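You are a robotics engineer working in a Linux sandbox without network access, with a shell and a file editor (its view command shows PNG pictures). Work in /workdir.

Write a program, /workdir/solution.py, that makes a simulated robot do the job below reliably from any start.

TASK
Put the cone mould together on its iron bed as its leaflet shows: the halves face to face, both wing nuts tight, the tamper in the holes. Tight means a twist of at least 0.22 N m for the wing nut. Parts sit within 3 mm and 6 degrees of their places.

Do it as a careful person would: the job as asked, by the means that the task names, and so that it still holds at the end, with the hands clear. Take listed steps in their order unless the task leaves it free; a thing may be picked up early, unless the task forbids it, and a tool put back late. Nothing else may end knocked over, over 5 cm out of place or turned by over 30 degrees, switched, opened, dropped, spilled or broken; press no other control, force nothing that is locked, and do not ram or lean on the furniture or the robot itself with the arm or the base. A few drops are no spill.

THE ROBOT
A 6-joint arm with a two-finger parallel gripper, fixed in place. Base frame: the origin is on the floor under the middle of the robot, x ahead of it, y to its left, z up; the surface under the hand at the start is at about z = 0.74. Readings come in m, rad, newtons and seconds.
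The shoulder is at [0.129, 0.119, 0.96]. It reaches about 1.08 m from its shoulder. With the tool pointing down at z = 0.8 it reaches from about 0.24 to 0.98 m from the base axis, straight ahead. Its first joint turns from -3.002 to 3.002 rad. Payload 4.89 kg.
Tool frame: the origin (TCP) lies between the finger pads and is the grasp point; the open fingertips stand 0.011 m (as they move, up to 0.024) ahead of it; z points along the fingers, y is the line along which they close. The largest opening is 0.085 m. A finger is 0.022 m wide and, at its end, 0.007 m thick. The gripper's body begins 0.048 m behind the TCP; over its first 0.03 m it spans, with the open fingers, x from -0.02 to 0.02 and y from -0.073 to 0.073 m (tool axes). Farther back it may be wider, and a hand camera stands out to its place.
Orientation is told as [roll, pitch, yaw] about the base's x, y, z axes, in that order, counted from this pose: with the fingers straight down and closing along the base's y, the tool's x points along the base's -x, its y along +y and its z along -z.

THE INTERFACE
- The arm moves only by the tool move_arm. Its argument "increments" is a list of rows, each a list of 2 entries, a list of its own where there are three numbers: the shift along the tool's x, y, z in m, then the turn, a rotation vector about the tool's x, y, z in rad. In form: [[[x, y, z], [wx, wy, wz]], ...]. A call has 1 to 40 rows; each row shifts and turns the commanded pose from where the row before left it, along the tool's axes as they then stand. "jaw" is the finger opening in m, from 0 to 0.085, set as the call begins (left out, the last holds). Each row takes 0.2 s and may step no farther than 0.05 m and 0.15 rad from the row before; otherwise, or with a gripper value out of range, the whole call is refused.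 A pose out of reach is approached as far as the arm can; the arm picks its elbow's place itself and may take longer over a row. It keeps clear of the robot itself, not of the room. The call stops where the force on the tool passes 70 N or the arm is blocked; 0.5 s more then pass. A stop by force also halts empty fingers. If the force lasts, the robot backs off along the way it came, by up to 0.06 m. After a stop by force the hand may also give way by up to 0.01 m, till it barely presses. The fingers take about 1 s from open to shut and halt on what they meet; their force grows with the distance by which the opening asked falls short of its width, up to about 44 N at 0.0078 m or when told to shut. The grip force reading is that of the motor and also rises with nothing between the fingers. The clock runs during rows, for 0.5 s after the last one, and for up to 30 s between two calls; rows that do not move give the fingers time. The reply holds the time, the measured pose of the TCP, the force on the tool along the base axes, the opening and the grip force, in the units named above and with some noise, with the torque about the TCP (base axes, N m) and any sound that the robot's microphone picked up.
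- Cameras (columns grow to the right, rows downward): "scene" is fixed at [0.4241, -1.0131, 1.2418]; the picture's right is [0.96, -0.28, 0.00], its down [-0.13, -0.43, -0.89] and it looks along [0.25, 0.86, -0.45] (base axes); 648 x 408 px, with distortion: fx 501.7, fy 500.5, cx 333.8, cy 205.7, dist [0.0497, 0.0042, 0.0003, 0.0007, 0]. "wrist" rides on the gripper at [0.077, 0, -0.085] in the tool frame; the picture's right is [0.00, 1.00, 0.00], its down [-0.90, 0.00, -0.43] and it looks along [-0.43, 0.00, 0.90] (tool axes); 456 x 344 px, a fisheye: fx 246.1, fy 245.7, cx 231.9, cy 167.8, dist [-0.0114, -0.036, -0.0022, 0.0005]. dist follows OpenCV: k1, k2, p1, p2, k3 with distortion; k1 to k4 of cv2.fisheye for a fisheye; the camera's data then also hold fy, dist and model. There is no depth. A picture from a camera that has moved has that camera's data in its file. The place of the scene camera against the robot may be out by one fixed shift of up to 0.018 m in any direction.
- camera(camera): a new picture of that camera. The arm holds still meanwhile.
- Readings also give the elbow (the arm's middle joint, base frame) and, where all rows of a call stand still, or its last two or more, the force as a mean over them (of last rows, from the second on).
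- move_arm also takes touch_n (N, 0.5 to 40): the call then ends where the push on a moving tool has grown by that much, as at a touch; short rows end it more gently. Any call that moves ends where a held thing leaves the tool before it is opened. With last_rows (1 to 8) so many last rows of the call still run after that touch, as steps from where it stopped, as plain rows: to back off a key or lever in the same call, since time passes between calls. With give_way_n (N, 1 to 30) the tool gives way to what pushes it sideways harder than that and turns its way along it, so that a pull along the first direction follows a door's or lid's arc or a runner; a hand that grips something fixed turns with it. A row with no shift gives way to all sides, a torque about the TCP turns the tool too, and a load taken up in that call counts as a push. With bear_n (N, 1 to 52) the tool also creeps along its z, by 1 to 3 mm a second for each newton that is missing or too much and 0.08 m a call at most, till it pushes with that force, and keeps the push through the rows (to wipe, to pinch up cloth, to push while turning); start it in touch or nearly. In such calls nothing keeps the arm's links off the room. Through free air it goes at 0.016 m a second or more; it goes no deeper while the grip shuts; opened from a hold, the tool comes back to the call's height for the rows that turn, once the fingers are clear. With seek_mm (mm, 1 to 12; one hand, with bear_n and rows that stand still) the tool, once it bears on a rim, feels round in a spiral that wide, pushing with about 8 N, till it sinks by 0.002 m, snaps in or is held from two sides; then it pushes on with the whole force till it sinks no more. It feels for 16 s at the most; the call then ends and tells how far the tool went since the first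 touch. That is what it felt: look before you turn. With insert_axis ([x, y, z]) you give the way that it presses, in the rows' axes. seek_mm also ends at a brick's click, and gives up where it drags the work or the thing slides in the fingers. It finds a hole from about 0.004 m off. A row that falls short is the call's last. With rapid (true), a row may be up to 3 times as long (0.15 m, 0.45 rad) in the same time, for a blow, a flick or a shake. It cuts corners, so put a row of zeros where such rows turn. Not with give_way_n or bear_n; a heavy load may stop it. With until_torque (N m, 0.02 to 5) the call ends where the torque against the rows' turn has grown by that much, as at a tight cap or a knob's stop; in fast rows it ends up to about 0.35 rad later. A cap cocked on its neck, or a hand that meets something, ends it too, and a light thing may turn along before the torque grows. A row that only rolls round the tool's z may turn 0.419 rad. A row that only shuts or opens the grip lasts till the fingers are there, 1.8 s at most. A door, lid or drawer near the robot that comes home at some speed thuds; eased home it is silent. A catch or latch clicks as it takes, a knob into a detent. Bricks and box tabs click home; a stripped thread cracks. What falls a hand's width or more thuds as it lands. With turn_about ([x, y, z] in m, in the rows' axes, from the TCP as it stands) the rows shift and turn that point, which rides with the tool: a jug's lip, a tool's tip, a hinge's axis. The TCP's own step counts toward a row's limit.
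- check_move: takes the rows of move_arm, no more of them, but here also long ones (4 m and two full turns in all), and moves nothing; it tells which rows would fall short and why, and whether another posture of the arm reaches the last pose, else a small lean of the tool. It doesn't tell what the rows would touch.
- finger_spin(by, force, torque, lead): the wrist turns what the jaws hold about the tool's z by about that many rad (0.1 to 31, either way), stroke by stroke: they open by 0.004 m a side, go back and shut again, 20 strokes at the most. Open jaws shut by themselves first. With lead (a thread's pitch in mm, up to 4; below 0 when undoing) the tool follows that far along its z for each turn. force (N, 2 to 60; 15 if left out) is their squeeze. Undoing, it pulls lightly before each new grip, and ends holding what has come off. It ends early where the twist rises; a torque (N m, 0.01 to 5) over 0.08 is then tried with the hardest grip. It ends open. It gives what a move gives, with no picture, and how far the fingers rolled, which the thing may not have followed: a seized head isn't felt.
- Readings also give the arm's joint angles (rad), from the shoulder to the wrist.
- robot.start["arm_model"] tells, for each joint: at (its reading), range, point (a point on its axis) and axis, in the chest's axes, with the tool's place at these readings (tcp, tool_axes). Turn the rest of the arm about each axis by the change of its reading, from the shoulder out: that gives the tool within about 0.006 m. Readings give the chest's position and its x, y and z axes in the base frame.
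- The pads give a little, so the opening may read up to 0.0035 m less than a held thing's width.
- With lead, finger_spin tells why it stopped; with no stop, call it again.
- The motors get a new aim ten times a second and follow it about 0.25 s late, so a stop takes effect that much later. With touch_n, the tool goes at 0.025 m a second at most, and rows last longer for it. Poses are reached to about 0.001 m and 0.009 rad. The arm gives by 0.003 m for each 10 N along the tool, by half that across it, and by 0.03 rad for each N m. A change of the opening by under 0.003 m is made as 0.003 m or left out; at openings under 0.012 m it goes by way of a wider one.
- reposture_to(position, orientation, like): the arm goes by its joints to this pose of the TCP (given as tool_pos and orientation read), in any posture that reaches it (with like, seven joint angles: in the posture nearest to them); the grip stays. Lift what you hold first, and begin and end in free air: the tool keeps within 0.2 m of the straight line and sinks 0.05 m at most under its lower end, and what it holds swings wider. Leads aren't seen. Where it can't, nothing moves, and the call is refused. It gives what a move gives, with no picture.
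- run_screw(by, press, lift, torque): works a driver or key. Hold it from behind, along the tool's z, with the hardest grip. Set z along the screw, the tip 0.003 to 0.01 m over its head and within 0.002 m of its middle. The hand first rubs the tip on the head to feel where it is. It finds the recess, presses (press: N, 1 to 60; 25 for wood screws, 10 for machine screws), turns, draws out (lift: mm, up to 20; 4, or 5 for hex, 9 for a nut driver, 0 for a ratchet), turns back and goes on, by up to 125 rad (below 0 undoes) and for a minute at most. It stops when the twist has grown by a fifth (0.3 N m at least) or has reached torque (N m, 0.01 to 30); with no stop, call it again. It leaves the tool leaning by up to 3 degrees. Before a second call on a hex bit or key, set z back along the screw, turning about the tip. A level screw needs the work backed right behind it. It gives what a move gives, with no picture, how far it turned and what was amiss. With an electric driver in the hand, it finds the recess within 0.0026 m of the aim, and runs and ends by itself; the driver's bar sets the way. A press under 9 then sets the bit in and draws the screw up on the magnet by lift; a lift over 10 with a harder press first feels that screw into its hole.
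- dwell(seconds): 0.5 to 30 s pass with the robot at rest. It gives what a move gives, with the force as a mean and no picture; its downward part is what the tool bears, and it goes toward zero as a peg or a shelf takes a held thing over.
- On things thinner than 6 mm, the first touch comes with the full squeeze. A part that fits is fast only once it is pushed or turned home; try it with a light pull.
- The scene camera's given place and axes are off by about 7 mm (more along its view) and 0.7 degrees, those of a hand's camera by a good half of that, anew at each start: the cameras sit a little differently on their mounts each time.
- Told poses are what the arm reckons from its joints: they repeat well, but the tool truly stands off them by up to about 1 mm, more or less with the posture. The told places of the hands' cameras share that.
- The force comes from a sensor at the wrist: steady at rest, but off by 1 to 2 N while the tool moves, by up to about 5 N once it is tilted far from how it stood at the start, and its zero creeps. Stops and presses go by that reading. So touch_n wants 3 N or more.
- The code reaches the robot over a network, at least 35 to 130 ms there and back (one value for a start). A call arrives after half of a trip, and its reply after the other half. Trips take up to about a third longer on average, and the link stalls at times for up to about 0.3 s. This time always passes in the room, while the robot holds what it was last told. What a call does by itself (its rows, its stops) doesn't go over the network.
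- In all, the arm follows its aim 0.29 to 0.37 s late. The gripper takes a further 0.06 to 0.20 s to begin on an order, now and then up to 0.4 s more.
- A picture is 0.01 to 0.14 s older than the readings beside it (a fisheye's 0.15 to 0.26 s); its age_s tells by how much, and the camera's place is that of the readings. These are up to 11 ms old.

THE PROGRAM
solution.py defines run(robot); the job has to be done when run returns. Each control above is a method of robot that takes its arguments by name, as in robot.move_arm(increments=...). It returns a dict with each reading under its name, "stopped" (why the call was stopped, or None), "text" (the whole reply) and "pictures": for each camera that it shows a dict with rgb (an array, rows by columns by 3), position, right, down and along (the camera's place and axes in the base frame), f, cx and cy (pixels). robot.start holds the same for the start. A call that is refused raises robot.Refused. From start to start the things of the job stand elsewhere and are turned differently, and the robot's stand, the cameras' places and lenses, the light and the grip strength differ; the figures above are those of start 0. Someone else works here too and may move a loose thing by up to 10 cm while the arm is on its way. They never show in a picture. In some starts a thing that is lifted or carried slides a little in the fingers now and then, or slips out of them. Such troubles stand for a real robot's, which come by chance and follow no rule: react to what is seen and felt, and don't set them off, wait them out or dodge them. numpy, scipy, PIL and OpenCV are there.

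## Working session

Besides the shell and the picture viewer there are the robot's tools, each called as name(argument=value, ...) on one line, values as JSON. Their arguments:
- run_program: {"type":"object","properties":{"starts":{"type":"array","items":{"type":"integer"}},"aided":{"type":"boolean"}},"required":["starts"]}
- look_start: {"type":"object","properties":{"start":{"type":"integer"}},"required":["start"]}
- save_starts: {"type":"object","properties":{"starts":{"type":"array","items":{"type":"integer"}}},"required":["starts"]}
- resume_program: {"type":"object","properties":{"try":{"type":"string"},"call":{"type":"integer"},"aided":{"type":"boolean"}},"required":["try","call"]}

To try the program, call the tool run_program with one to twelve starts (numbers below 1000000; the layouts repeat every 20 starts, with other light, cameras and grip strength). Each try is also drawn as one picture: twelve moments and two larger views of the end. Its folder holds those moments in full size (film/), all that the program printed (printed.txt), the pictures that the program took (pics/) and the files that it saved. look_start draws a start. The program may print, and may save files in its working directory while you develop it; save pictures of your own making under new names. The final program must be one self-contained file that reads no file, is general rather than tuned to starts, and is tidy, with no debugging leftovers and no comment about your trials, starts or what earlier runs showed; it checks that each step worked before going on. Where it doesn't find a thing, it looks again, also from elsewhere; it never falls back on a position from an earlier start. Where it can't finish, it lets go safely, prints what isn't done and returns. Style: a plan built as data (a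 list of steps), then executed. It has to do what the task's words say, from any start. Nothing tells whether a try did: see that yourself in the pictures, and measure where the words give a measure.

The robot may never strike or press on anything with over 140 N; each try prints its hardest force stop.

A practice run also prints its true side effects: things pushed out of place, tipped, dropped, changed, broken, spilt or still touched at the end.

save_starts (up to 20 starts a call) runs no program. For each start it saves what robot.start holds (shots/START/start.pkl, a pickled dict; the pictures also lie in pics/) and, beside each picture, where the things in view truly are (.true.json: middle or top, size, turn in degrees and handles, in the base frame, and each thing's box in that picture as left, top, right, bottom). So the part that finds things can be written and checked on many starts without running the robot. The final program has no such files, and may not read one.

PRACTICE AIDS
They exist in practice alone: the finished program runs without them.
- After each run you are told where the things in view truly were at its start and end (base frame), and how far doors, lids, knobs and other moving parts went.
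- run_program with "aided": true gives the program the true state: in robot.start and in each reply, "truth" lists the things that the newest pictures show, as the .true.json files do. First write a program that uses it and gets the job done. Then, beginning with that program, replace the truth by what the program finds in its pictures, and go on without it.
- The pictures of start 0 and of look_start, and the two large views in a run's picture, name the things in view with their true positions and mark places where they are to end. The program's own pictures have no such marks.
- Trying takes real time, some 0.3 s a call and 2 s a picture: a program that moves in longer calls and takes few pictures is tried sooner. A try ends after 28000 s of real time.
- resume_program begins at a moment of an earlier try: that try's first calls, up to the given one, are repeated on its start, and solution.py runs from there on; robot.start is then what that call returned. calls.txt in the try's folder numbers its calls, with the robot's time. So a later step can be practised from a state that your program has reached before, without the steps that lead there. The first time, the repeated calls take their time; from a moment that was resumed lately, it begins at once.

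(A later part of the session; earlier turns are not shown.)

```bash
cd /workdir; cat src/a_geometry.py src/b_models.py
```

```text
import contextlib
import functools
import itertools
from dataclasses import dataclass, field

import cv2
import numpy as np
from scipy import ndimage
from scipy.spatial import cKDTree
from scipy.spatial.transform import Rotation

MM = 0.001
X, Y, Z = np.eye(3)


# ------------------------------------------------------------------ poses (4 x 4 matrices)

def shift(x=0.0, y=0.0, z=0.0):
    pose = np.eye(4)
    pose[:3, 3] = x, y, z
    return pose


def turn(axis, angle=1.0):
    pose = np.eye(4)
    pose[:3, :3] = cv2.Rodrigues(np.asarray(axis, float) * angle)[0]
    return pose


def inverse(pose):
    back = np.eye(4)
    back[:3, :3] = pose[:3, :3].T
    back[:3, 3] = -pose[:3, :3].T @ pose[:3, 3]
    return back


def carry(pose, points):
    return np.asarray(points) @ pose[:3, :3].T + pose[:3, 3]


def rotation_vector(matrix):
    return Rotation.from_matrix(matrix[:3, :3]).as_rotvec()


def nudged(pose, step):
    """The pose shifted by step[:3] and turned about its own origin by step[3:], in outer axes."""
    new = turn(step[3:]) @ pose
    new[:3, 3] = pose[:3, 3] + step[:3]
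    return new


def difference(pose, other):
    """The step that nudges other onto pose."""
    return np.r_[pose[:3, 3] - other[:3, 3], rotation_vector(pose[:3, :3] @ other[:3, :3].T)]


def apart(pose, other):
    step = difference(pose, other)
    return np.linalg.norm(step[:3]), np.linalg.norm(step[3:])


def unit(vectors):
    return vectors / (np.linalg.norm(vectors, axis=-1, keepdims=True) + 1e-12)


def heading(vector):
    return np.arctan2(vector[1], vector[0])


# ------------------------------------------------------------------ shapes (drawn in mm, kept in m)

def rectangle(x0, x1, y0, y1):
    return np.array([(x0, y0), (x1, y0), (x1, y1), (x0, y1)], float)


def arc(x, y, radius, start=0.0, end=2 * np.pi, count=17):
    angles = np.linspace(start, end, count)
    return np.c_[x + radius * np.cos(angles), y + radius * np.sin(angles)]


def level(outline, z):
    return np.c_[outline, np.full(len(outline), z)]


class Shape:
    """A rigid thing: convex solids that hide and collide, edges that show, and a coloured skin."""

    SIDES = 14

    def __init__(self, spacing=2.0):
        self.spacing = spacing
        self.planes = np.zeros((0, self.SIDES, 4))
        self.corners, self.paints = [], []
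        self.points, self.tangents = np.zeros((0, 3)), np.zeros((0, 3))
        self.rounds, self.bores = [], []
        self.skin, self.normals, self.colours = np.zeros((0, 3)), np.zeros((0, 3)), np.zeros(0, int)

    def line(self, path, closed=False, pose=np.eye(4)):
        path = carry(pose, np.array(path, float))
        for a, b in zip(path, np.roll(path, -1, 0) if closed else path[1:]):
            count = max(1, int(round(np.linalg.norm(b - a) / self.spacing)))
            places = a + np.outer((np.arange(count) + 0.5) / count, b - a)
            self.points = np.vstack([self.points, places * MM])
            self.tangents = np.vstack([self.tangents, np.tile(unit(b - a), (count, 1))])

    def ring(self, x, y, radius, z, start=0.0, end=2 * np.pi):
        count = max(6, int(round(radius * abs(end - start) / self.spacing * 1.5)))
        angles = start + (end - start) * (np.arange(count) + 0.5) / count
        across = np.c_[np.cos(angles), np.sin(angles), np.zeros(count)]
        self.points = np.vstack([self.points, ([x, y, z] + radius * across) * MM])
        self.tangents = np.vstack([self.tangents, np.cross(Z, across)])

    def frame(self, outline, z0, z1, pose=np.eye(4)):
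        """All edges of a prism."""
        self.line(level(outline, z0), True, pose)
        self.line(level(outline, z1), True, pose)
        for x, y in outline:
            self.line([(x, y, z0), (x, y, z1)], False, pose)

    def solid(self, outline, z0, z1, colour, pose=np.eye(4)):
        """A prism over a convex, counter-clockwise outline. Without a colour it has no skin."""
        after = np.roll(outline, -1, 0)
        outward = level(unit((after - outline)[:, ::-1] * [1, -1]), 0.0)
        normals = np.vstack([outward, Z, -Z]) @ pose[:3, :3].T
        anchors = carry(pose, np.vstack([level(outline, z0), (0, 0, z1), (0, 0, z0)])) * MM
        planes = np.c_[normals, -np.sum(normals * anchors, 1)]
        self.planes = np.vstack([self.planes, [planes[np.arange(self.SIDES) % len(planes)]]])
        self.corners.append(carry(pose, np.vstack([level(outline, z0), level(outline, z1)])) * MM)
        self.paints.append(colour)
        if colour is None:
            return

        def spread(low, high):
            count = max(1, int(round((high - low) / (2 * self.spacing))))
            return low + (high - low) * (np.arange(count) + 0.5) / count

        grid = np.array(list(itertools.product(*map(spread, outline.min(0), outline.max(0)))))
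        grid = grid[np.all(np.einsum("pij,ij->pi", grid[:, None] - outline, outward[:, :2]) < 0, 1)]
        faces = [(level(grid, z1), Z), (level(grid, z0), -Z)]
        for a, b, normal in zip(outline, after, outward):
            run = a + np.outer(spread(0, np.linalg.norm(b - a)), unit(b - a))
            faces += [(level(run, z), normal) for z in spread(z0, z1)]
        for places, normal in faces:
            self.skin = np.vstack([self.skin, carry(pose, places) * MM])
            self.normals = np.vstack([self.normals, np.tile(pose[:3, :3] @ normal, (len(places), 1))])
            self.colours = np.r_[self.colours, [colour] * len(places)].astype(int)
        outside = self.distance(self.skin + 0.1 * MM * self.normals) > 0
        self.skin, self.normals, self.colours = (a[outside] for a in (self.skin, self.normals, self.colours))

    def block(self, outline, z0, z1, colour, pose=np.eye(4)):
        self.solid(outline, z0, z1, colour, pose)
        self.frame(outline, z0, z1, pose)

    def round(self, start, end, radii, core=(0, 0, 0)):
        """A surface curved about a line, or about a box of that half size. Its outline depends on where it is seen from."""
        along = np.subtract(end, start)
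        count = max(2, int(round(np.linalg.norm(along) / self.spacing)))
        for share in (np.arange(count) + 0.5) / count:
            self.rounds.append(np.r_[unit(along), np.r_[start + share * along, core, np.interp(share, (0, 1), radii)] * MM])

    def rod(self, x, y, radius, z0, z1, colour, rims=(), top_radius=None):
        """A cylinder or cone along z."""
        top_radius = radius if top_radius is None else top_radius
        self.solid(arc(x, y, min(radius, top_radius), count=13)[:-1], z0, z1, colour)
        self.round((x, y, z0), (x, y, z1), (radius, top_radius))
        for z in rims:
            self.ring(x, y, radius if z == z0 else top_radius, z)

    def bore(self, x, radius, z0, z1):
        """A hole along z."""
        self.bores.append((x, radius))
        self.ring(x, 0, radius, z0)
        self.ring(x, 0, radius, z1)
        metal = np.hypot(self.skin[:, 0] - x * MM, self.skin[:, 1]) > (radius + 1) * MM
        self.skin, self.normals, self.colours = self.skin[metal], self.normals[metal], self.colours[metal]

    def middle(self):
        return self.skin.mean(0)

    def cloud(self):
        return np.vstack([self.skin, self.points])

    def radius(self):
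        return np.linalg.norm(self.cloud - self.middle, axis=1).max()

    def lowest(self, pose, solids=slice(None)):
        return carry(pose, np.vstack(self.corners[solids]))[:, 2].min()

    def standing(self, pose):
        """The pose raised or lowered till the shape touches z = 0."""
        return shift(z=-self.lowest(pose)) @ pose

    def distance(self, points):
        """Distance from the nearest solid, negative inside and too small near corners."""
        heights = points @ self.planes[..., :3].reshape(-1, 3).T + self.planes[..., 3].ravel()
        walls = [radius * MM - np.hypot(points[:, 0] - x * MM, points[:, 1]) for x, radius in self.bores]
        return np.max([heights.reshape(len(points), len(self.planes), self.SIDES).max(2).min(1), *walls], 0)

    def hides(self, eye, points, grown=-0.25 * MM):
        """Which points lie behind a solid, seen from the eye."""
        normals, offsets = self.planes[..., :3], self.planes[..., 3] - grown
        start = normals @ eye + offsets
        rate = ((points - eye) @ normals.reshape(-1, 3).T).reshape(len(points), *start.shape)
        crossing = -start / np.where(np.abs(rate) < 1e-12, 1e-12, rate)
        enter = np.where(rate < 0, crossing, 0.0).max(2)
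        leave = np.where(rate >= 0, crossing, 1.0).min(2)
        return np.any((enter > 0) & (enter < np.minimum(leave, 1.0)), 1)

    def edges(self, eye):
        """Edge points and their tangents, with the outlines of curved surfaces as the eye sees them."""
        if not self.rounds:
            return self.points, self.tangents
        axes, centres, cores, radii = np.split(np.array(self.rounds), [3, 6, 9], 1)
        toward = np.cross(axes, np.cross(eye - centres, axes))
        near = np.clip((radii + cores.max(1, keepdims=True)) / (np.linalg.norm(toward, axis=1, keepdims=True) + 1e-9), 0, 1)
        normals = [near * unit(toward) + sign * np.sqrt(1 - near ** 2) * np.cross(axes, unit(toward)) for sign in (1, -1)]
        sides = [centres + radii * normal + cores * np.sign(normal) for normal in normals]
        return np.vstack([self.points] + sides), np.vstack([self.tangents, axes, axes])


# ------------------------------------------------------------------ the things of the job

TABLE, RED, BRASS, WALNUT, PINE, IRON, STEEL = range(7)
HOLES = (-37.5, -12.5, 12.5, 37.5)
STUD_X, STUD_TOP = 88.0, 83.5
POCKET_FLOOR, BED_TOP, MOULD_TOP, PLATE_TOP, REST_TOP = 14.0, 20.0, 60.0, 70.0, 42.5
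HALF_TURN = turn(Z, np.pi)
SIDEWAYS = np.array([[0, 0, 1, 0], [1, 0, 0, 0], [0, 1, 0, 0], [0, 0, 0, 1.0]])
TABLE_Z = 0.74


def bed_shape():
    """Origin on the table under its middle, x along it."""
    shape = Shape(3.0)
    outline = rectangle(-107.7, 107.7, -35.7, 35.7)
    shape.solid(outline, 0, POCKET_FLOOR, IRON)
    for side in (np.eye(4), HALF_TURN):
        shape.solid(rectangle(58, 107.7, -35.7, 35.7), 0, BED_TOP - 0.5, IRON, side)
        shape.solid(rectangle(-58, 58, 18, 35.7), 0, BED_TOP - 0.5, IRON, side)
        shape.solid(rectangle(-12, 12, 35.7, 58), 0, 4.2, IRON, side)
        shape.solid(rectangle(-4, 4, 44, 52), 4.2, 7, STEEL, side)
        shape.line(level([(-12, 36), (-12, 58), (12, 58), (12, 36)], 4.2), False, side)
    shape.line(level(rectangle(-107.9, 107.9, -35.9, 35.9), 0.7), True)
    shape.line(level(rectangle(-107.8, 107.8, -35.8, 35.8), BED_TOP - 0.7), True)
    shape.line(level(rectangle(-58, 58, -18, 18), BED_TOP - 0.2), True)
    for x in (-STUD_X, STUD_X):
        shape.rod(x, 0, 3.9, BED_TOP, MOULD_TOP, IRON)
        shape.rod(x, 0, 4.0, MOULD_TOP, STUD_TOP - 1, STEEL)
        shape.ring(x, 0, 3.2, STUD_TOP)
    return shape


def rest_shape():
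    """The tamper's wooden rest: two posts on a sole."""
    shape = Shape()
    shape.block(rectangle(-50.2, 50.2, -19.8, 19.8), 0, 4.5, PINE)
    for side in (np.eye(4), HALF_TURN):
        shape.block(rectangle(50.2, 61.7, -19.8, 19.8), 0, REST_TOP, PINE, side)
    return shape


def leaflet_shape():
    """Origin in the middle of its front foot, by whose white margin it is found; the board leans back along y."""
    shape = Shape(4.0)
    shape.solid(rectangle(-210, 210, 0, 14), 0, 8, STEEL)
    shape.solid(np.array([(0, 0), (193, 0), (120, 265.0)]), -210, 210, None, SIDEWAYS)
    shape.line([(-210, 0, 1), (210, 0, 1), (210, 120, 265), (-210, 120, 265)], True)
    return shape


def half_shape():
    """Origin at the foot of the grooved face, y into the metal."""
    shape = Shape()
    outline = rectangle(-56, 56, 0, 16)
    shape.solid(outline, 0, 46, BRASS)
    shape.line(level(outline, 0), True)
    shape.line(level([(-56, 0), (-56, 16), (56, 16), (56, 0)], 46))
    for x, y in outline:
        shape.line([(x, y, 0), (x, y, 46)])
    lands = [-56] + [x + side for x in HOLES for side in (-9, 9)] + [56]
    for start, end in zip(lands[::2], lands[1::2]):
        shape.line([(start, 0, 46), (end, 0, 46)])
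    for x in HOLES:
        shape.bores.append((x, 9))
        shape.ring(x, 0, 9, 46, 0, np.pi)
        shape.line([(x - 9, 0, 46), (x - 1, 0, 6)])
        shape.line([(x + 9, 0, 46), (x + 1, 0, 6)])
    return shape


def clamp_shape():
    """Origin at the foot of its hole; the jaws point along -x."""
    shape = Shape()
    shape.solid(rectangle(-31.7, 12.5, -23.8, 23.8), 0, 34, RED)
    shape.solid(rectangle(-43.6, -31.7, 16.5, 23.8), 0, 34, RED)
    shape.solid(rectangle(-43.6, -31.7, -23.8, -16.5), 0, 34, RED)
    shape.frame(np.array([(12.5, -23.8), (12.5, 23.8), (-43.6, 23.8), (-43.6, 16.5), (-31.7, 16.5),
                          (-31.7, -16.5), (-43.6, -16.5), (-43.6, -23.8)]), 0.2, 33.8)
    shape.bore(0, 4.3, 0, 34)
    return shape


def plate_shape():
    """Origin in the middle of its underside."""
    shape = Shape()
    outline = rectangle(-101.7, 101.7, -20.9, 20.9)
    shape.solid(outline, 0, 9.7, STEEL)
    shape.frame(outline, 0.3, 9.5)
    for x, radius in [(-STUD_X, 4.5), (STUD_X, 4.5)] + [(x, 9.5) for x in HOLES]:
        shape.bore(x, radius, 0, 9.7)
    return shape


def nut_shape():
    """Origin in the middle of its seat, wings along x."""
    shape = Shape(1.2)
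    shape.rod(0, 0, 8.3, 0, 11.2, STEEL, rims=(0, 11.2), top_radius=7.9)
    wing = np.array([(8.1, 2.6), (16.1, 5.3), (19.5, 17.8), (18.6, 20.3), (15.7, 21.7), (13.1, 21.5),
                     (11.0, 19.9), (6.4, 11.1)])
    for side in (np.eye(4), HALF_TURN):
        upright = side @ turn(X, np.pi / 2)
        shape.solid(wing, -1.6, 1.6, STEEL, upright)
        for z in (-1.5, 1.5):
            shape.line(level(wing, z), False, upright)
    shape.bore(0, 4.0, 0, 11.2)
    return shape


def tamper_shape():
    """Origin in the middle of the bar's underside; the pins point along -z."""
    shape = Shape()
    section = np.vstack([arc(y, z, 2.5, (quarter - 2) * np.pi / 2, (quarter - 1) * np.pi / 2, 3)
                         for quarter, (y, z) in enumerate(rectangle(-6.5, 6.5, 2.5, 15.5))])
    shape.solid(section, -60.3, 60.3, WALNUT, SIDEWAYS)
    shape.round((-60.3, 0, 9), (60.3, 0, 9), (2.5, 2.5), core=(0, 6.5, 6.5))
    for x in (-60.3, 60.3):
        shape.line(level(section, x), True, SIDEWAYS)
    for x in HOLES:
        shape.rod(x, 0, 8.4, -9, 0, STEEL, rims=(-9,))
        shape.rod(x, 0, 0.9, -34, -9, STEEL, rims=(-34,), top_radius=1.6)
    return shape


# ------------------------------------------------------------------ the hand

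CAMERA = np.array([[0, -0.9026, -0.4305, 0.077], [1, 0, 0, 0], [0, -0.4305, 0.9026, -0.0845], [0, 0, 0, 1]])
DOWN = turn(Y, np.pi)
WIDEST = 0.085
FINGERS, BULK = slice(4), slice(4, None)


def tip_depth(opening):
    """How far the fingertips stand ahead of the TCP; they swing on links."""
    return np.sqrt(0.0575 ** 2 - (opening / 2 - 0.0057) ** 2) - 0.033


@functools.lru_cache(maxsize=None)
def hand_shape(opening_mm):
    """Fingers, body, camera and wrist in the tool frame. Only the pads have edges."""
    shape = Shape(2.0)
    inner, tip = opening_mm / 2, tip_depth(opening_mm * MM) / MM
    swing = 0.8 * (1 - opening_mm / 85) - 0.13
    elbow = 30.6 + 31.8 * np.cos(swing), -83.5 + 31.8 * np.sin(swing)
    links = np.float32([(inner + 1, tip - 39), (inner + 14, tip - 38), (inner + 32, tip - 47),
                        (elbow[0] + 8, elbow[1] + 4), (elbow[0] + 6, -97), (7, -97), (7, -75)])
    links = cv2.convexHull(links)[:, 0].astype(float)
    for side in (np.eye(4), HALF_TURN):
        shape.solid(rectangle(-11, 11, inner, inner + 6.7), tip - 37.4, tip, None, side)
        shape.solid(rectangle(-7.5, 7.5, inner + 6.7, inner + 13.5), tip - 40, tip - 5, None, side)
    for side in (np.eye(4), HALF_TURN):
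        shape.solid(links, -19.5, 19.5, None, side @ SIDEWAYS)
    shape.solid(rectangle(-20, 20, -25, 25), -80, -65, None)
    shape.solid(arc(0, 0, 40, count=13)[:-1], -150, -78, None)
    shape.solid(arc(0, 0, 48, count=13)[:-1], -300, -150, None)
    shape.solid(rectangle(-59, -30, -18, 18), -135, -78, None)
    shape.solid(rectangle(-14, 14, -14, 14), -26, 0, None, shift(*CAMERA[:3, 3] * (1 / MM - 1)) @ CAMERA)
    shape.solid(rectangle(30, 80, -6, 6), -125, -95, None)
    return shape


def pads_shape(opening):
    """The edges of the finger pads that the wrist camera sees sharply."""
    shape = Shape(1.5)
    inner, tip = opening / MM / 2 + 0.2, tip_depth(opening) / MM + 0.3
    for side in (1, -1):
        near, far = side * inner, side * (inner + 6.6)
        shape.line([(11, far, tip - 5), (11, far, tip - 35)])
        shape.line([(11, far, tip - 37.3), (11, near, tip - 37.3)])
        shape.line([(-11, near, tip - 5), (-11, near, tip - 35)])
        shape.line([(-7, near, tip), (7, near, tip)])
    return shape


class Arm:
    """Closed-form kinematics, for the posture that the arm starts in."""

    def __init__(self, start):
        model = start["arm_model"]
        used = [0, 1, 3, 4, 5, 6]
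        self.zero = np.array(model["at"])[used]
        self.limits = np.array(model["range"])[used]
        self.points = np.array(model["point"])[used] + start["chest position"]
        self.axes = unit(np.array(model["axis"])[used])
        self.home = np.eye(4)
        self.home[:3, :3] = Rotation.from_matrix(np.transpose(model["tool_axes"])).as_matrix()
        self.home[:3, 3] = np.array(model["tcp"]) + start["chest position"]
        wrist = self.points[4] + self.axes[4] * ((self.points[5] - self.points[4]) @ self.axes[4])
        self.offset = (wrist - self.points[0]) @ self.axes[1]
        self.upper, self.fore, self.link = np.linalg.norm(
            np.cross(np.diff([*self.points[1:4], wrist], axis=0), self.axes[1]), axis=1)
        self.tool_length = np.linalg.norm(self.home[:3, 3] - wrist)

    def forward(self, joints):
        pose = np.eye(4)
        for point, axis, angle in zip(self.points, self.axes, joints - self.zero):
            pose = pose @ shift(*point) @ turn(axis, angle) @ shift(*-point)
        return pose @ self.home

    def solve(self, pose, anyhow=False):
        """Joint angles and the places of the wrist's joints for a pose, or None where it is not well within reach."""
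        along = pose[:3, 2]
        wrist = pose[:3, 3] - self.tool_length * along - self.points[0]
        pan = heading(wrist) - np.arcsin(min(1.0, self.offset / np.hypot(*wrist[:2])))
        out, side = np.array([np.cos(pan), np.sin(pan), 0]), np.array([-np.sin(pan), np.cos(pan), 0])
        link = unit(np.cross(along, side))
        first = wrist - self.link * link
        span = np.hypot(first @ out, first[2])
        cosine = (span ** 2 - self.upper ** 2 - self.fore ** 2) / (2 * self.upper * self.fore)
        bend = np.arccos(np.clip(cosine, -1, 1))
        lift = np.arctan2(first @ out, first[2]) - np.arctan2(self.fore * np.sin(bend),
                                                                self.upper + self.fore * np.cos(bend))
        pitch = np.arctan2(-link[2], link @ out)
        roll = np.arctan2(pose[:3, 0] @ np.cross(along, -link), -pose[:3, 0] @ link)
        joints = np.array([pan, lift, bend, lift + bend - pitch, np.arccos(along @ side), roll])
        within = np.all((joints > self.limits[:, 0] + 0.1) & (joints < self.limits[:, 1] - 0.1))
        if anyhow or within and abs(along @ side) < 0.93:
            return joints, self.points[0] + np.array([wrist, first, first - 0.127 * side])
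        return None

    def strain(self, pose):
        """Grows as the tool leans, the arm stretches and the last joint nears its stop."""
        bend, roll = self.solve(pose, True)[0][[2, 5]]
        return 2 * (1 + pose[2, 2]) + 3 * max(0.0, 0.5 - bend) + max(0.0, abs(roll) - 2.4)
```

```bash
cd /workdir; cat src/c_vision.py src/c_wsearch.py
```

```text
# ------------------------------------------------------------------ pictures and model fitting

MOUNT_SLACK = np.array([0.004, 0.004, 0.004, 0.007, 0.007, 0.007])
FLAT = np.array([0.02, 0.02, 1e-5, 1e-5, 1e-5, 0.5])
FREE = np.array([0.02, 0.02, 0.005, 0.2, 0.2, 0.5])

# log(red / green), log(blue / green) and log(green), less the table's; then the spread of each
PALETTE = np.array([
    [(0.00, 0.00, -0.10), (0.035, 0.035, 0.35)],
    [(0.92, -0.25, -0.70), (0.17, 0.09, 0.35)],
    [(0.30, -0.63, -0.15), (0.08, 0.16, 0.40)],
    [(0.47, -0.29, -0.70), (0.07, 0.08, 0.35)],
    [(0.46, -0.50, -0.20), (0.05, 0.07, 0.30)],
    [(0.17, -0.06, -0.68), (0.04, 0.04, 0.22)],
    [(0.19, -0.10, 0.15), (0.05, 0.05, 0.35)]])


@dataclass(eq=False)
class Body:
    """A shape at a pose. It is expected at anchor, within slack (shift, then turn, in base axes)."""
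    shape: Shape
    pose: np.ndarray
    slack: np.ndarray = field(default_factory=FREE.copy)
    anchor: np.ndarray = None

    def __post_init__(self):
        self.anchor = self.pose if self.anchor is None else self.anchor

    @property
    def middle(self):
        return carry(self.pose, self.shape.middle)

    @property
    def cloud(self):
        return carry(self.pose, self.shape.cloud)


class View:
    """One picture. A wrist picture has the tool's pose, and a mount that corrects the camera's place."""

    def __init__(self, picture, tool=None, opening=None, mount=np.eye(4)):
        self.picture, self.tool, self.opening, self.mount = picture, tool, opening, mount
        self.rgb = cv2.GaussianBlur(picture["rgb"].astype(np.float32), (0, 0), 0.6)
        self.clear = np.zeros(self.rgb.shape[:2], bool)
        self.clear[3:-3, 3:-3] = True
        if tool is None:
            self.told, self.blockers = np.eye(4), []
            self.told[:3] = np.transpose([picture[key] for key in ("right", "down", "along", "position")])
        else:
            self.told, self.blockers = tool @ CAMERA, [Body(hand_shape(round(opening / MM)), tool)]
            rows, columns = np.indices(self.clear.shape)
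            self.clear &= np.hypot(columns - picture["cx"], rows - picture["cy"]) < 0.95 * picture["f"]

    def colours(self):
        """For each colour of the palette, how likely each pixel is of it. The table is the bright, blue tint."""
        logs = np.log(self.rgb + 8)
        tints = logs[..., [0, 2, 1]] - logs[..., 1:2] * np.float32([1, 1, 0])
        sample = tints[self.clear][::3]
        weights = np.clip(sample[:, 1] - sample[:, 0], 0, 0.4) ** 3 * np.exp(2 * sample[:, 2])
        counts, *bins = np.histogram2d(sample[:, 0], sample[:, 1], 100, [(-0.7, 0.3), (-0.4, 0.6)], weights=weights)
        peak = np.unravel_index(ndimage.gaussian_filter(counts, 1.5).argmax(), counts.shape)
        table = sample[np.abs(sample[:, :2] - [bins[0][peak[0]], bins[1][peak[1]]]).max(1) < 0.04]
        tints -= np.float32([*np.median(table[:, :2], 0), np.percentile(table[:, 2], 60)])
        odds = np.array([np.exp(-0.5 * np.sum(((tints - mean) / spread) ** 2, 2)) / spread.prod()
                         for mean, spread in np.float32(PALETTE)])
        return (odds / (odds.sum(0) + 2.0)).astype(np.float16)

    @property
    def pose(self):
        return self.told @ self.mount

    def lens(self, points):
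        x, y, z = np.moveaxis(points, -1, 0)
        k = self.picture["dist"]
        if self.picture["model"] == "fisheye":
            radius = np.hypot(x, y) + 1e-12
            angle = np.arctan2(radius, z)
            scale = angle * np.polyval([k[3], k[2], k[1], k[0], 1], np.minimum(angle, 1.4) ** 2) / radius
            u, v = x * scale, y * scale
        else:
            x, y = x / np.maximum(z, 1e-3), y / np.maximum(z, 1e-3)
            square = x * x + y * y
            scale = np.polyval([k[4], k[1], k[0], 1], np.minimum(square, 2.0))
            u = x * scale + 2 * k[2] * x * y + k[3] * (square + 2 * x * x)
            v = y * scale + k[2] * (square + 2 * y * y) + 2 * k[3] * x * y
        return np.stack([self.picture["cx"] + self.picture["f"] * u, self.picture["cy"] + self.picture["fy"] * v], -1)

    def project(self, points):
        return self.lens(carry(inverse(self.pose), points))

    def at(self, image, pixels):
        """The image's values at the nearest pixels."""
        height, width = image.shape[:2]
        return image[np.clip(np.rint(pixels[..., 1]), 0, height - 1).astype(int),
                     np.clip(np.rint(pixels[..., 0]), 0, width - 1).astype(int)]

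    def sees(self, points, blockers):
        seen = self.at(self.clear, self.project(points))
        for body in [*blockers, *self.blockers]:
            if seen.any():
                back = inverse(body.pose)
                seen[seen] = ~body.shape.hides(carry(back, self.pose[:3, 3]), carry(back, points[seen]))
        return seen

    def cover(self, pose, solids):
        """The pixels that solids, given by their corners, take up, with a little margin."""
        mask = np.zeros(self.clear.shape, np.uint8)
        for corners in solids:
            points = np.vstack([corners] + [(corners + np.roll(corners, by, 0)) / 2 for by in (1, len(corners) // 2)])
            cv2.fillConvexPoly(mask, cv2.convexHull(np.int32(np.rint(self.project(carry(pose, points))))), 1)
        return cv2.dilate(mask, np.ones((3, 3), np.uint8)) > 0

    def agreement(self, body, blockers):
        """How many points of the body's skin have the right colour, how many the table's, and how many show.

        Steel mirrors the table unless it faces up, and looks like iron in the shade."""
        shape = body.shape
        points, normals = carry(body.pose, shape.skin), shape.normals @ body.pose[:3, :3].T
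        shown = np.sum(normals * unit(self.pose[:3, 3] - points), 1) > 0.3
        shown &= (shape.colours != STEEL) | (normals[:, 2] > 0.5)
        shown[shown] = self.sees(points[shown], [body] + [b for b in blockers if b is not body])
        seen = self.at(self.colours.transpose(1, 2, 0), self.project(points[shown])).astype(float)
        seen[:, STEEL] += seen[:, IRON]
        return np.array([seen[np.arange(len(seen)), shape.colours[shown]].sum(), seen[:, TABLE].sum(), len(seen)])


class Trace:
    """The visible edges of a body in one view, and the steps in colour found across each."""

    def __init__(self, body, view, blockers, reach):
        self.body, self.view = body, view
        points, tangents = body.shape.edges(carry(inverse(body.pose), view.pose[:3, 3]))
        seen = view.sees(carry(body.pose, points), [body] + [b for b in blockers if b is not body])
        self.points = points[seen]
        pixels = view.project(carry(body.pose, self.points))
        along = view.project(carry(body.pose, self.points + MM * tangents[seen])) - pixels
        self.size = np.minimum(np.linalg.norm(along, axis=1) * body.shape.spacing / 2.5, 1.0)
        along = unit(along)
        self.normals = along[:, ::-1] * [1, -1]
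        offsets = np.arange(-reach - 1.0, reach + 1.1, 0.5)
        self.steps = np.zeros((len(pixels), len(offsets) - 4))
        self.strength = np.zeros_like(self.steps)
        if not len(pixels):
            return
        across = (pixels[:, None] + offsets[:, None] * self.normals[:, None]).astype(np.float32)
        profile = sum(cv2.remap(view.rgb, across + (slide * along[:, None]).astype(np.float32), None, cv2.INTER_CUBIC)
                      for slide in (-1, 0, 1)) / 3
        slope = np.linalg.norm(profile[:, 2:] - profile[:, :-2], axis=2)
        before, here, after = slope[:, :-2], slope[:, 1:-1], slope[:, 2:]
        peak = (here > before) & (here >= after) & view.at(view.clear, across[:, 2:-2])
        fine = 0.25 * (after - before) / np.maximum(2 * here - before - after, 1e-6)
        self.steps = np.sum(pixels * self.normals, 1)[:, None] + offsets[2:-2] + np.where(peak, fine, 0)
        self.strength = np.where(peak, here ** 2 / (here ** 2 + 8.0 ** 2) * (1 + here / 100), 0)

    def match(self, spread):
        """For each edge point: how far off (px) its likeliest step lies, and how much that counts."""
        pixels = self.view.project(carry(self.body.pose, self.points))
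        misses = self.steps - np.sum(pixels * self.normals, 1)[:, None]
        weights = self.strength / (1 + (misses / spread) ** 2) ** 2
        best = np.arange(len(misses)), weights.argmax(1)
        return misses[best], weights[best] * self.size

    def slopes(self):
        """How each miss changes with a nudge of the body, and with one of the camera on its mount."""
        camera = self.view.pose
        places = carry(self.body.pose, self.points)
        local = carry(inverse(camera), places)
        pixels = self.view.lens(local)
        rate = np.stack([np.sum((self.view.lens(local + 1e-6 * axis) - pixels) * self.normals, 1) / 1e-6
                         for axis in (X, Y, Z)], 1)
        outer = rate @ camera[:3, :3].T
        return (np.c_[outer, np.cross(places - self.body.pose[:3, 3], outer)],
                -np.c_[rate, np.cross(local, rate)])


def scan(body, views, others, reach):
    """Tries many nudges of about that size at once, and takes the one that lays most edge on steps in colour."""
    ranges = [np.linalg.norm(view.pose[:3, 3] - body.middle) for view in views]
    pixel = min(ranges) / views[0].picture["f"]
    traces = [Trace(body, view, others, int(3 * reach / pixel) + 3) for view in views]
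    slopes = np.vstack([trace.slopes()[0] for trace in traces])
    strength = np.vstack([np.minimum(trace.strength, 1.2) * trace.size[:, None] for trace in traces])
    scatter = np.minimum(body.slack, np.repeat([reach, reach / body.shape.radius], 3))
    random, best, width = np.random.default_rng(0), np.zeros((1, 6)), strength.shape[1]
    for share in (1, 0.5, 0.3, 0.15) if len(slopes) else ():
        lobe = -(np.arange(-8, 9) / (2 + 0.8 * share * reach / pixel)) ** 2
        table = np.exp(ndimage.grey_dilation(np.log(strength + 1e-3), structure=lobe[None]))
        nudges = np.vstack([best, best[random.integers(len(best), size=700)] + random.normal(size=(700, 6)) * scatter * share])
        cells = np.clip(np.rint(2 * nudges @ slopes.T).astype(int) + width // 2, 0, width - 1)
        best = nudges[np.argsort(-table[np.arange(len(table)), cells].sum(1))[:8]]
    body.pose = nudged(body.pose, best[0])


def refine(sightings, others=(), spreads=(2, 1.5, 1, 0.7, 0.7), mount=None):
    """Moves bodies, and the camera on its mount if that is given, till their edges lie on those in the views.

    sightings maps each body to its views. Gives for each body how much edge was found, and how much sought."""
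    bodies, found = list(sightings), {}
    size = 6 * len(bodies) + 6
    for spread in spreads:
        stiffness, pull = np.zeros((size, size)), np.zeros(size)
        stiffness[-6:, -6:] = np.diag(MOUNT_SLACK ** -2.0) * (1e12 if mount is None else 1)
        if mount is not None:
            pull[-6:] = difference(np.eye(4), mount) / MOUNT_SLACK ** 2
        for index, body in enumerate(bodies):
            own = np.arange(6 * index, 6 * index + 6)
            both = np.r_[own, size - 6:size]
            stiffness[own, own] += body.slack ** -2.0
            pull[own] += difference(body.anchor, body.pose) / body.slack ** 2
            hits = total = 0.0
            for view in sightings[body]:
                trace = Trace(body, view, others, max(2.0, 2 * spread))
                if len(trace.points):
                    misses, weights = trace.match(spread)
                    slopes = np.hstack(trace.slopes())
                    stiffness[np.ix_(both, both)] += slopes.T @ (slopes * weights[:, None])
                    pull[both] += slopes.T @ (weights * misses)
                    hits, total = hits + np.minimum(weights, trace.size).sum(), total + trace.size.sum()
            found[body] = hits, total + 5
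        step = np.linalg.solve(stiffness, pull).reshape(-1, 6)
        for body, nudge in zip(bodies, step):
            body.pose = nudged(body.pose, nudge)
        if mount is not None:
            mount[:] = mount @ nudged(np.eye(4), step[-1])
    return found


# ------------------------------------------------------------------ finding things

class Hull:
    """A box of voxels on the table, and the colours that the views see through each of them."""

    def __init__(self, views, frame, low, high, step):
        self.views, self.frame, self.step = views, frame @ shift(*low, step / 2), step
        self.size = tuple(np.ceil(np.subtract(high, [*low, 0]) / step).astype(int))
        self.points = carry(self.frame, np.indices(self.size).reshape(3, -1).T * step)
        self.pixels, self.weights = [], []
        for view in views:
            clear = view.clear.copy()
            for hand in view.blockers:
                clear &= ~view.cover(hand.pose, hand.shape.corners[:8])
            pixels = view.at(np.arange(clear.size, dtype=np.int32).reshape(clear.shape), view.project(self.points))
            ranges = np.linalg.norm(self.points - view.pose[:3, 3], axis=1)
            self.pixels.append(pixels)
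            self.weights.append(np.float32(clear.ravel()[pixels] / np.clip(ranges / 0.2, 1, 2)))
        self.total = np.maximum(sum(self.weights), min(0.5 * len(views), 1.2))
        self.table = self.share([view.colours[TABLE] for view in views])
        patches = ndimage.label(ndimage.binary_opening(self.table[..., 0] > 0.6, iterations=2))[0]
        cells = np.argwhere((patches > 0) & (np.bincount(patches.ravel())[patches] * step ** 2 > 0.002))
        self.top = np.zeros(self.size[:2], np.uint8)
        if len(cells):
            cv2.fillConvexPoly(self.top, cv2.convexHull(np.int32(cells[:, ::-1])), 1)

    def share(self, images):
        """The mean over the views of the images' values at each voxel."""
        seen = sum(weights * image.ravel()[pixels] for image, pixels, weights in zip(images, self.pixels, self.weights))
        return (seen / self.total).reshape(self.size)

    def evidence(self, colour, known):
        """Where the colour shows, apart from the known things that have it."""
        images = [view.colours[colour].copy() for view in self.views]
        for view, image in zip(self.views, images):
            shade = view.colours[IRON].copy() if colour == STEEL else None
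            for body in known:
                solids, paints = body.shape.corners, body.shape.paints
                image[view.cover(body.pose, [s for s, paint in zip(solids, paints) if paint in (colour, None)])] = 0
                if shade is not None:
                    shade[view.cover(body.pose, solids)] = 0
            image += 0 if shade is None else shade
        return self.share(images)

    def strays(self, known):
        """The voxels of unknown things that stand on the table."""
        images = [1 - view.colours[TABLE] for view in self.views]
        for view, image in zip(self.views, images):
            for body in known:
                image[view.cover(body.pose, body.shape.corners)] = 0
        solid = (self.share(images) > 0.55) & (self.table < 0.2) & (self.top[..., None] > 0)
        return ndimage.binary_opening(np.logical_and.accumulate(solid, 2), np.ones((2, 2, 1)))


class Search:
    """Looks for a shape in a hull: its colours should show just inside its skin, and not just outside."""

    YAWS = np.arange(36) * np.pi / 18

    def __init__(self, hull, shape, known):
        self.hull, self.shape, self.known = hull, shape, known
        colours, layers = np.unique(shape.colours, return_inverse=True)
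        picks = np.random.default_rng(0).permutation(len(shape.skin))[:200]
        inner, outer = ((shape.skin + depth * shape.normals)[picks] for depth in (-1.2 * MM, 3 * MM + hull.step))
        self.probes, self.layers = np.vstack([inner, outer]) - shape.middle, np.tile(layers[picks], 2)
        self.signs = np.r_[np.ones(len(picks)), -0.7 * (shape.distance(outer) > hull.step / 2)] / len(picks)
        self.margin = int(np.linalg.norm(self.probes, axis=1).max() / hull.step) + 2
        evidence = np.array([hull.evidence(colour, known) for colour in colours])
        self.promise = ndimage.maximum_filter(evidence[np.bincount(layers).argmax()], 5) * hull.top[..., None]
        rim, none = (self.margin, self.margin), (0, 0)
        self.evidence = np.pad(np.pad(evidence, [none, rim, rim, none], "edge"), [none, none, none, rim])

    def guesses(self, stances):
        """Scores and poses: the best place for each stance, at each yaw that is better than its neighbours."""
        step, strides = self.hull.step, np.array(self.evidence.strides) // self.evidence.itemsize
        guesses = []
        for stance in stances:
            layer = min(int(carry(stance, self.shape.middle)[2] / step), self.hull.size[2] - 1)
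            seeds = level(np.argwhere(self.promise[..., layer] > 0.25), layer)
            starts, round_ = (seeds + self.margin) @ strides[1:], []
            for pose in [turn(Z, yaw) @ stance for yaw in self.YAWS] if len(seeds) else ():
                offsets = np.c_[self.layers, np.rint(self.probes @ pose[:3, :3].T / step).astype(int)] @ strides
                scores = self.evidence.ravel()[starts[:, None] + offsets] @ self.signs
                x, y, _ = seeds[scores.argmax()] * step - carry(pose, self.shape.middle)
                round_.append((scores.max(), self.hull.frame @ shift(x, y, -step / 2) @ pose))
            guesses += [guess for index, guess in enumerate(round_)
                        if round_[index - 1][0] < guess[0] >= round_[(index + 1) % len(round_)][0]]
        return sorted(guesses, key=lambda guess: -guess[0])

    def climb(self, pose):
        """The best pose nearby, free to lean."""
        centred = inverse(self.hull.frame) @ pose @ shift(*self.shape.middle)
        random, spread = np.random.default_rng(0), np.repeat([5 * MM, 0.25], 3)
        for _ in range(12):
            steps = random.normal(size=(150, 6)) * spread
            turns = Rotation.from_rotvec(steps[:, 3:]).as_matrix() @ centred[:3, :3]
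            places = self.probes @ turns.transpose(0, 2, 1) + centred[:3, 3] + steps[:, None, :3]
            cells = [np.broadcast_to(self.layers, places.shape[:2]), *np.moveaxis(places / self.hull.step + self.margin, 2, 0)]
            best = steps[np.argsort(ndimage.map_coordinates(self.evidence, cells, order=1) @ self.signs)[-15:]]
            centred, spread = nudged(centred, best.mean(0)), 0.4 * spread + 0.6 * best.std(0)
        return self.hull.frame @ centred @ shift(*-self.shape.middle)

    def find(self, stances, loose=True, places=5):
        """The good fits of the shape to the pictures, the best first."""
        fits = []
        while len(fits) < places and not any(fit.good and fit.edges > 0.52 for fit in fits):
            guesses = self.guesses(stances)
            if not guesses or guesses[0][0] < 0.08:
                break
            spot = carry(guesses[0][1], self.shape.middle)
            rivals = [pose for score, pose in guesses if score > 0.6 * guesses[0][0]
                      and np.linalg.norm((carry(pose, self.shape.middle) - spot)[:2]) < 0.03][:8]
            views, reach = best_views(self.hull.views, spot, 4, self.known), self.hull.step
            best = max(Fit(Body(self.shape, pose, FLAT), views, self.known, reach) for pose in rivals)
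            if loose:
                starts = [best.body.pose] + [self.climb(pose) for pose in rivals[:4] if best.edges < 0.62]
                leaning = max(Fit(Body(self.shape, pose, FREE), views, self.known, reach) for pose in starts)
                best = leaning if leaning.edges > 1.12 * best.edges else best
            fits.append(best)
            self.promise[np.linalg.norm((self.hull.points - spot)[:, :2], axis=1).reshape(self.hull.size) < 0.025] = 0
        return sorted((fit for fit in fits if fit.good), key=lambda fit: -fit.edges)


def best_views(views, spot, count, blockers):
    """The views that show the spot largest."""
    def cost(view):
        return np.linalg.norm(spot - view.pose[:3, 3]) + (not view.sees(spot[None], blockers)[0])
    return sorted(views, key=cost)[:count]


class Fit:
    """A body fitted to views, with the shares of its edges and of its colour that show where they should."""

    def __init__(self, body, views, others, reach=0.0):
        self.body = body
        if reach:
            scan(body, views, others, reach)
        hits, sought = refine({body: views}, others)[body]
        right, _, shown = sum(view.agreement(body, others) for view in views)
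        self.edges, self.colour, self.merit = hits / sought, (right + 2) / (shown + 3), hits - 0.35 * sought
        skin = carry(body.pose, body.shape.skin)
        sunk = min([skin[:, 2].min() - TABLE_Z] + [other.shape.distance(carry(inverse(other.pose), skin)).min()
                                                   for other in others if other is not body])
        self.good = self.edges > 0.3 and self.colour > 0.5 and sunk > -4 * MM

    def __lt__(self, other):
        return (self.good, self.merit) < (other.good, other.merit)
```

```bash
cd /workdir; cat src/d_hand.py src/e_space.py src/f_kinds.py
```

```text
# ------------------------------------------------------------------ moving the hand

class Hand:
    """The arm, the gripper and the wrist camera, driven by poses of the TCP."""

    def __init__(self, robot):
        self.robot, self.arm, self.mount = robot, Arm(robot.start), np.eye(4)
        self.note(robot.start)
        self.aim = self.pose

    def note(self, reply):
        self.reply, self.opening, self.force = reply, reply["width"], np.array(reply["wrist_force"])
        self.pose = shift(*reply["tool_pos"])
        self.pose[:3, :3] = Rotation.from_euler("xyz", reply["orientation"]).as_matrix() @ DOWN[:3, :3]

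    def rows(self, rows, **options):
        """Runs rows of shift and turn in the tool's axes. True if nothing stopped them."""
        for first in range(0, len(rows), 40):
            batch = [[list(map(float, row[:3])), list(map(float, row[3:]))] for row in rows[first:first + 40]]
            self.note(self.robot.move_arm(increments=batch, **options))
            for step, swing in batch:
                self.aim = self.aim @ shift(*step) @ turn(swing)
            off, askew = apart(self.aim, self.pose)
            if self.reply["stopped"] or "bear_n" in options or off > 3 * MM or askew > 0.04:
                self.aim = self.pose
            if self.reply["stopped"]:
                return False
        return True

    def move(self, *poses, stride=0.04, swing=0.13, still=0, **options):
        """Goes through the poses in straight lines. As the joints stick at random, an error is only partly made up for."""
        rows = []
        at = self.aim = nudged(self.aim, 0.35 * difference(self.pose, self.aim))
        for pose in poses:
            step = difference(pose, at)
            count = int(max(np.linalg.norm(step[:3]) / stride, np.linalg.norm(step[3:]) / swing)) + 1
            for _ in range(count):
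                rows.append((step.reshape(2, 3) @ at[:3, :3]).ravel() / count)
                at = nudged(at, step / count)
        return self.rows(rows + [np.zeros(6)] * still, **options)

    def settle(self, pose, back=5 * MM, within=0.35 * MM, tries=4):
        """Comes down to the pose, over again till the joints stick near enough to it."""
        for _ in range(tries):
            self.move(shift(z=back) @ pose, pose, stride=0.005, still=2)
            if np.linalg.norm((self.pose - pose)[:2, 3]) < within:
                break

    def jaws(self, opening, wait=2):
        """Sets the opening and waits for the fingers; a grip that shifts may cut the wait short."""
        for _ in range(3):
            if self.rows([np.zeros(6)] * wait, jaw=float(np.clip(opening, 0, WIDEST))):
                break

    def weigh(self):
        """The mean force on the tool at rest."""
        self.note(self.robot.dwell(seconds=0.5))
        return self.force

    def look(self):
        return View(self.robot.camera(camera="wrist")["pictures"]["wrist"], self.pose, self.opening, self.mount)


# ------------------------------------------------------------------ keeping clear

FAR = 0.03


class Space:
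    """Points that the hand and its load keep away from, besides the table."""

    def __init__(self, arm, points):
        self.arm, self.points = arm, points

    def gap(self, tool, opening, load=None):
        """The room left round the hand at this pose, up to FAR; below zero if it is out of reach."""
        solved, hand = self.arm.solve(tool), hand_shape(round(opening / MM))
        if solved is None:
            return -1.0
        wrist = solved[1]
        tall = self.points[self.points[:, 2] > wrist[:, 2].min() - 0.1]
        return min(self.gap_round(hand, tool), hand.lowest(tool, BULK) - TABLE_Z, wrist[:, 2].min() - TABLE_Z - 0.07,
                   np.linalg.norm(tall[:, None] - wrist, axis=2).min(initial=1) - 0.07,
                   FAR if load is None else self.gap_round(load.shape, tool @ load.pose))

    def gap_round(self, shape, pose):
        local, gap = carry(inverse(pose), self.points).T, FAR
        for corners, planes in zip(shape.corners, shape.planes):
            low, high = corners.min(0)[:, None] - gap, corners.max(0)[:, None] + gap
            near = local[:, np.all((local > low) & (local < high), 0)]
            gap = (planes[:, :3] @ near + planes[:, 3:]).max(0).min(initial=gap)
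        return gap

    def line(self, start, end):
        """Poses along an even sweep round the robot, turning the way that the joints can."""
        first, last = self.arm.solve(start, True)[0], self.arm.solve(end, True)[0]
        count = int(max(np.abs(last - first).max() / 0.12, apart(start, end)[0] / 0.03)) + 1
        here, there = (pose[:3, 3] - self.arm.points[0] for pose in (start, end))
        pan, poses = heading(there) - heading(here), []
        for share in np.arange(1, count) / count:
            between = (1 - share) * here + share * carry(turn(Z, -pan), there)
            poses.append(self.arm.forward(first + share * (last - first)))
            poses[-1][:3, 3] = self.arm.points[0] + carry(turn(Z, share * pan), between)
        return poses + [end]

    def over(self, pose, height):
        """The pose raised to the height, and drawn in as far as the arm needs."""
        inward = unit((self.arm.points[0] - pose[:3, 3]) * [1, 1, 0])
        for pull in np.arange(0, 0.3, 0.015):
            raised = shift(*pull * inward + Z * max(0.0, height - pose[2, 3])) @ pose
            if self.arm.solve(raised):
                break
        return raised

    def route(self, start, end, opening, load=None, wanted=0.015):
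        """The lowest way from start to end that leaves enough room, or else the roomiest."""
        need = min(wanted, self.gap(end, opening, load) - MM)
        best = -np.inf, None
        for rise in (None, 0.0, 0.03, 0.06, 0.1, 0.15, 0.22):
            stops = [] if rise is None else [self.over(pose, max(start[2, 3], end[2, 3]) + rise) for pose in (start, end)]
            stops = [start, *stops, end]
            poses = [pose for a, b in zip(stops, stops[1:]) if max(apart(a, b)) > 1e-4 for pose in self.line(a, b)]
            spare = min((self.spare(pose, opening, load, need, start, end) for pose in poses), default=0.0)
            if spare >= 0:
                return poses
            best = max(best, (spare, poses), key=lambda option: option[0])
        return best[1] if best[0] > 4 * MM - need else None

    def spare(self, pose, opening, load, need, start, end):
        """Room beyond the need; away from both ends the way also leads over whatever may lie on the table."""
        lowest = hand_shape(round(opening / MM)).lowest(pose)
        if load is not None:
            lowest = min(lowest, load.shape.lowest(pose @ load.pose))
        away = min(np.linalg.norm((pose - other)[:2, 3]) for other in (start, end))
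        return min(self.gap(pose, opening, load) - min(need, apart(pose, start)[0] / 4),
                   lowest - TABLE_Z - min(0.06, 0.008 + away))

    def vantage(self, target, distance, azimuth, opening=WIDEST):
        """A pose from which the wrist camera looks at the target, as nearly along the azimuth as can be."""
        options = itertools.product(np.arange(-7, 9) * np.pi / 8, (0, -0.2, 0.2, -0.4, -0.6), (1, 1.2, 1.5, 1.9))
        for swing, lean, longer in sorted(options, key=lambda o: abs(o[0]) + 2 * abs(o[1]) + 2 * o[2]):
            pose = turn(Z, azimuth + swing) @ DOWN @ turn(Y, lean)
            pose[:3, 3] = target - carry(pose @ CAMERA, Z * distance * longer)
            if pose[2, 3] > TABLE_Z + 0.07 and self.gap(pose, opening) > 0.02:
                return pose
        return None


# ------------------------------------------------------------------ how the parts lie and are held

@dataclass(eq=False)
class Grip:
    """The tool's pose in a part's frame and the width between the pads. A fine grip will do for assembly."""
    pose: np.ndarray
    width: float
    cost: float
    fine: bool


def grips(centre, closing, side, width, depth, angles=range(0, 360, 15), aside=0.0, cost=0.0, fine=()):
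    """The hand comes from the side, turned by each angle about the closing axis, till its tips are depth past the centre."""
    frame = shift(*np.multiply(centre, MM))
    frame[:3, :3] = np.c_[np.cross(side, closing), closing, -side]
    tips = shift(aside * MM, 0, depth * MM - tip_depth(width * MM))
    return [Grip(frame @ turn(Y, np.radians(angle)) @ tips @ flip, width * MM, cost, angle in fine)
            for angle in angles for flip in (np.eye(4), HALF_TURN)]


def pin_grips(angle, side):
    """On the tamper's two inner pins, clear of their collars."""
    sine, cosine = np.sin(np.radians(angle)), np.cos(np.radians(angle))
    return [grip for less in (0, 2.5) for grip in grips(
        (0, 0, -9 - (13 + 8.6 * sine) / cosine), side * X, side * Y, 28.2, (7.5 - 11 * abs(sine)) / cosine - less,
        [angle], cost=abs(angle - 20) / 30 + less / 3)]


@dataclass(eq=False)
class Kind:
    """stances: how it lies by itself; propped: how else it may be found; twins: turns that leave it the same."""
    name: str
    shape: Shape
    stances: list
    twins: list
    grips: list
    propped: list = field(default_factory=list)

    def __post_init__(self):
        self.stances, self.propped = ([self.shape.standing(s) for s in group] for group in (self.stances, self.propped))


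UPRIGHT, ON_SIDE, UPSIDE_DOWN, ON_END = np.eye(4), turn(X, np.pi / 2), turn(X, np.pi), turn(Y, np.pi / 2)
STEEP, ROLLS = (0, 15, 345), (0.33, -0.33)
HALF = Kind("mould half", half_shape(), [UPRIGHT, ON_SIDE, ON_SIDE.T, UPSIDE_DOWN, ON_END, ON_END.T], [UPRIGHT], [
    *grips((0, 8, 30), Y, Z, 16, 6, fine=STEEP),
    *grips((0, 8, 30), Y, Z, 16, -4, cost=0.6, fine=STEEP),
    *grips((25, 8, 30), Y, Z, 16, 6, cost=1.5), *grips((-25, 8, 30), Y, Z, 16, 6, cost=1.5),
    *grips((0, 8, 23), Z, Y, 46, 5), *grips((0, 8, 23), Z, Y, 46, -3, cost=0.6)])
CLAMP = Kind("end clamp", clamp_shape(), [UPRIGHT, ON_SIDE, ON_END, ON_END.T], [UPRIGHT, shift(z=0.034) @ UPSIDE_DOWN], [
    *grips((-10, 0, 17), Y, Z, 47.6, 3, fine=(*STEEP, 30, 330, 150, 165, 180, 195, 210)),
    *grips((-10, 0, 17), Y, Z, 47.6, -6, cost=0.6, fine=(0, 180)),
    *grips((-9.6, 0, 17), X, Z, 44.2, -3, (0, 180), cost=1),
    *grips((-15.5, 20, 17), X, Z, 56, 3, cost=1.5), *grips((-15.5, -20, 17), X, Z, 56, 3, cost=1.5),
    *grips((-10, 0, 17), Z, Y, 34, 0)])
PLATE = Kind("filling plate", plate_shape(), [UPRIGHT], [
    twin @ flip for twin in (UPRIGHT, shift(z=0.0097) @ UPSIDE_DOWN) for flip in (UPRIGHT, HALF_TURN)], [
    *[grip for x in (0, -25, 25) for grip in grips((x, 0, 4.85), Y, Z, 41.8, 3.4, (0, 180), cost=abs(x) / 25, fine=(0, 180))],
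    *[grip for x in (0, -25, 25, -50, 50) for grip in grips((x, 0, 4.85), Y, Z, 41.8, 0.5, cost=1 + abs(x) / 25)]],
    propped=[ON_SIDE])
NUT = Kind("wing nut", nut_shape(), [ON_SIDE, UPRIGHT], [UPRIGHT, HALF_TURN], [
    *grips((0, 0, 17.8), X, Z, 39, 11, [0], fine=[0]),
    *grips((0, 0, 17.8), X, Z, 39, 11, (10, -10), cost=3, fine=(10, -10)),
    *[grip for sign in (1, -1) for grip in grips((0, 0, 17.8), X, Z, 39, 4, sign * np.arange(35, 60, 5), -5 * sign)],
    *[grip for sign in (1, -1) for grip in grips((0, 0, 17.8), X, Z, 39, 5.5, [sign * 75], -5 * sign)],
    *[Grip(turn(Z, roll) @ grip.pose, grip.width, 4, False)
      for roll in ROLLS for grip in grips((0, 0, 17.8), X, Z, 38, 8.3, (90, 270))],
    *grips((0, 0, 17.8), X, Z, 39, 6.5, (90, 270)), *grips((0, 0, 17.8), X, Z, 39, 3.5, cost=2),
    *grips((0, 0, 10), Z, Y, 20, 6, (0, 180), cost=1), *grips((0, 0, 10), Z, Y, 20, 3, cost=1.5),
    *grips((0, 0, 5), Y, Z, 16.5, 1, [0], cost=0.5)],
    propped=[ON_SIDE @ turn(Z, roll) for roll in ROLLS])
TAMPER = Kind("pin tamper", tamper_shape(), [ON_SIDE, UPSIDE_DOWN], [UPRIGHT, HALF_TURN], [
    *grips((0, 0, 9), Y, Z, 18, 4.3, (*STEEP, 30, 330), fine=STEEP),
    *[grip for x in (-25, 25) for grip in grips((x, 0, 9), Y, Z, 18, 4.3, STEEP, cost=1, fine=[0])],
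    *[grip for angle in (-45, -30, -15, 0, 10, 20, 30) for side in (1, -1) for grip in pin_grips(angle, side)],
    *grips((0, 0, -14), X, -Z, 28.2, 3, (*STEEP, 30, 330), cost=1),
    *[grip for x in (-37.5, -12.5, 12.5, 37.5) for depth in (13, -1)
      for grip in grips((x, 0, 0), Y, -Z, 18, depth, [0], cost=1 + abs(x) / 25 + (depth < 0))],
    *[grip for side in (1, -1) for grip in grips((0, 8.5 * side, 4.5), Z, side * Y, 27, 5.5, [0], cost=1.5)],
    *[grip for x in (-60, 60) for grip in grips((x, 0, 9), Z, Y, 18, 4, cost=2)]],
    propped=[UPRIGHT])
```

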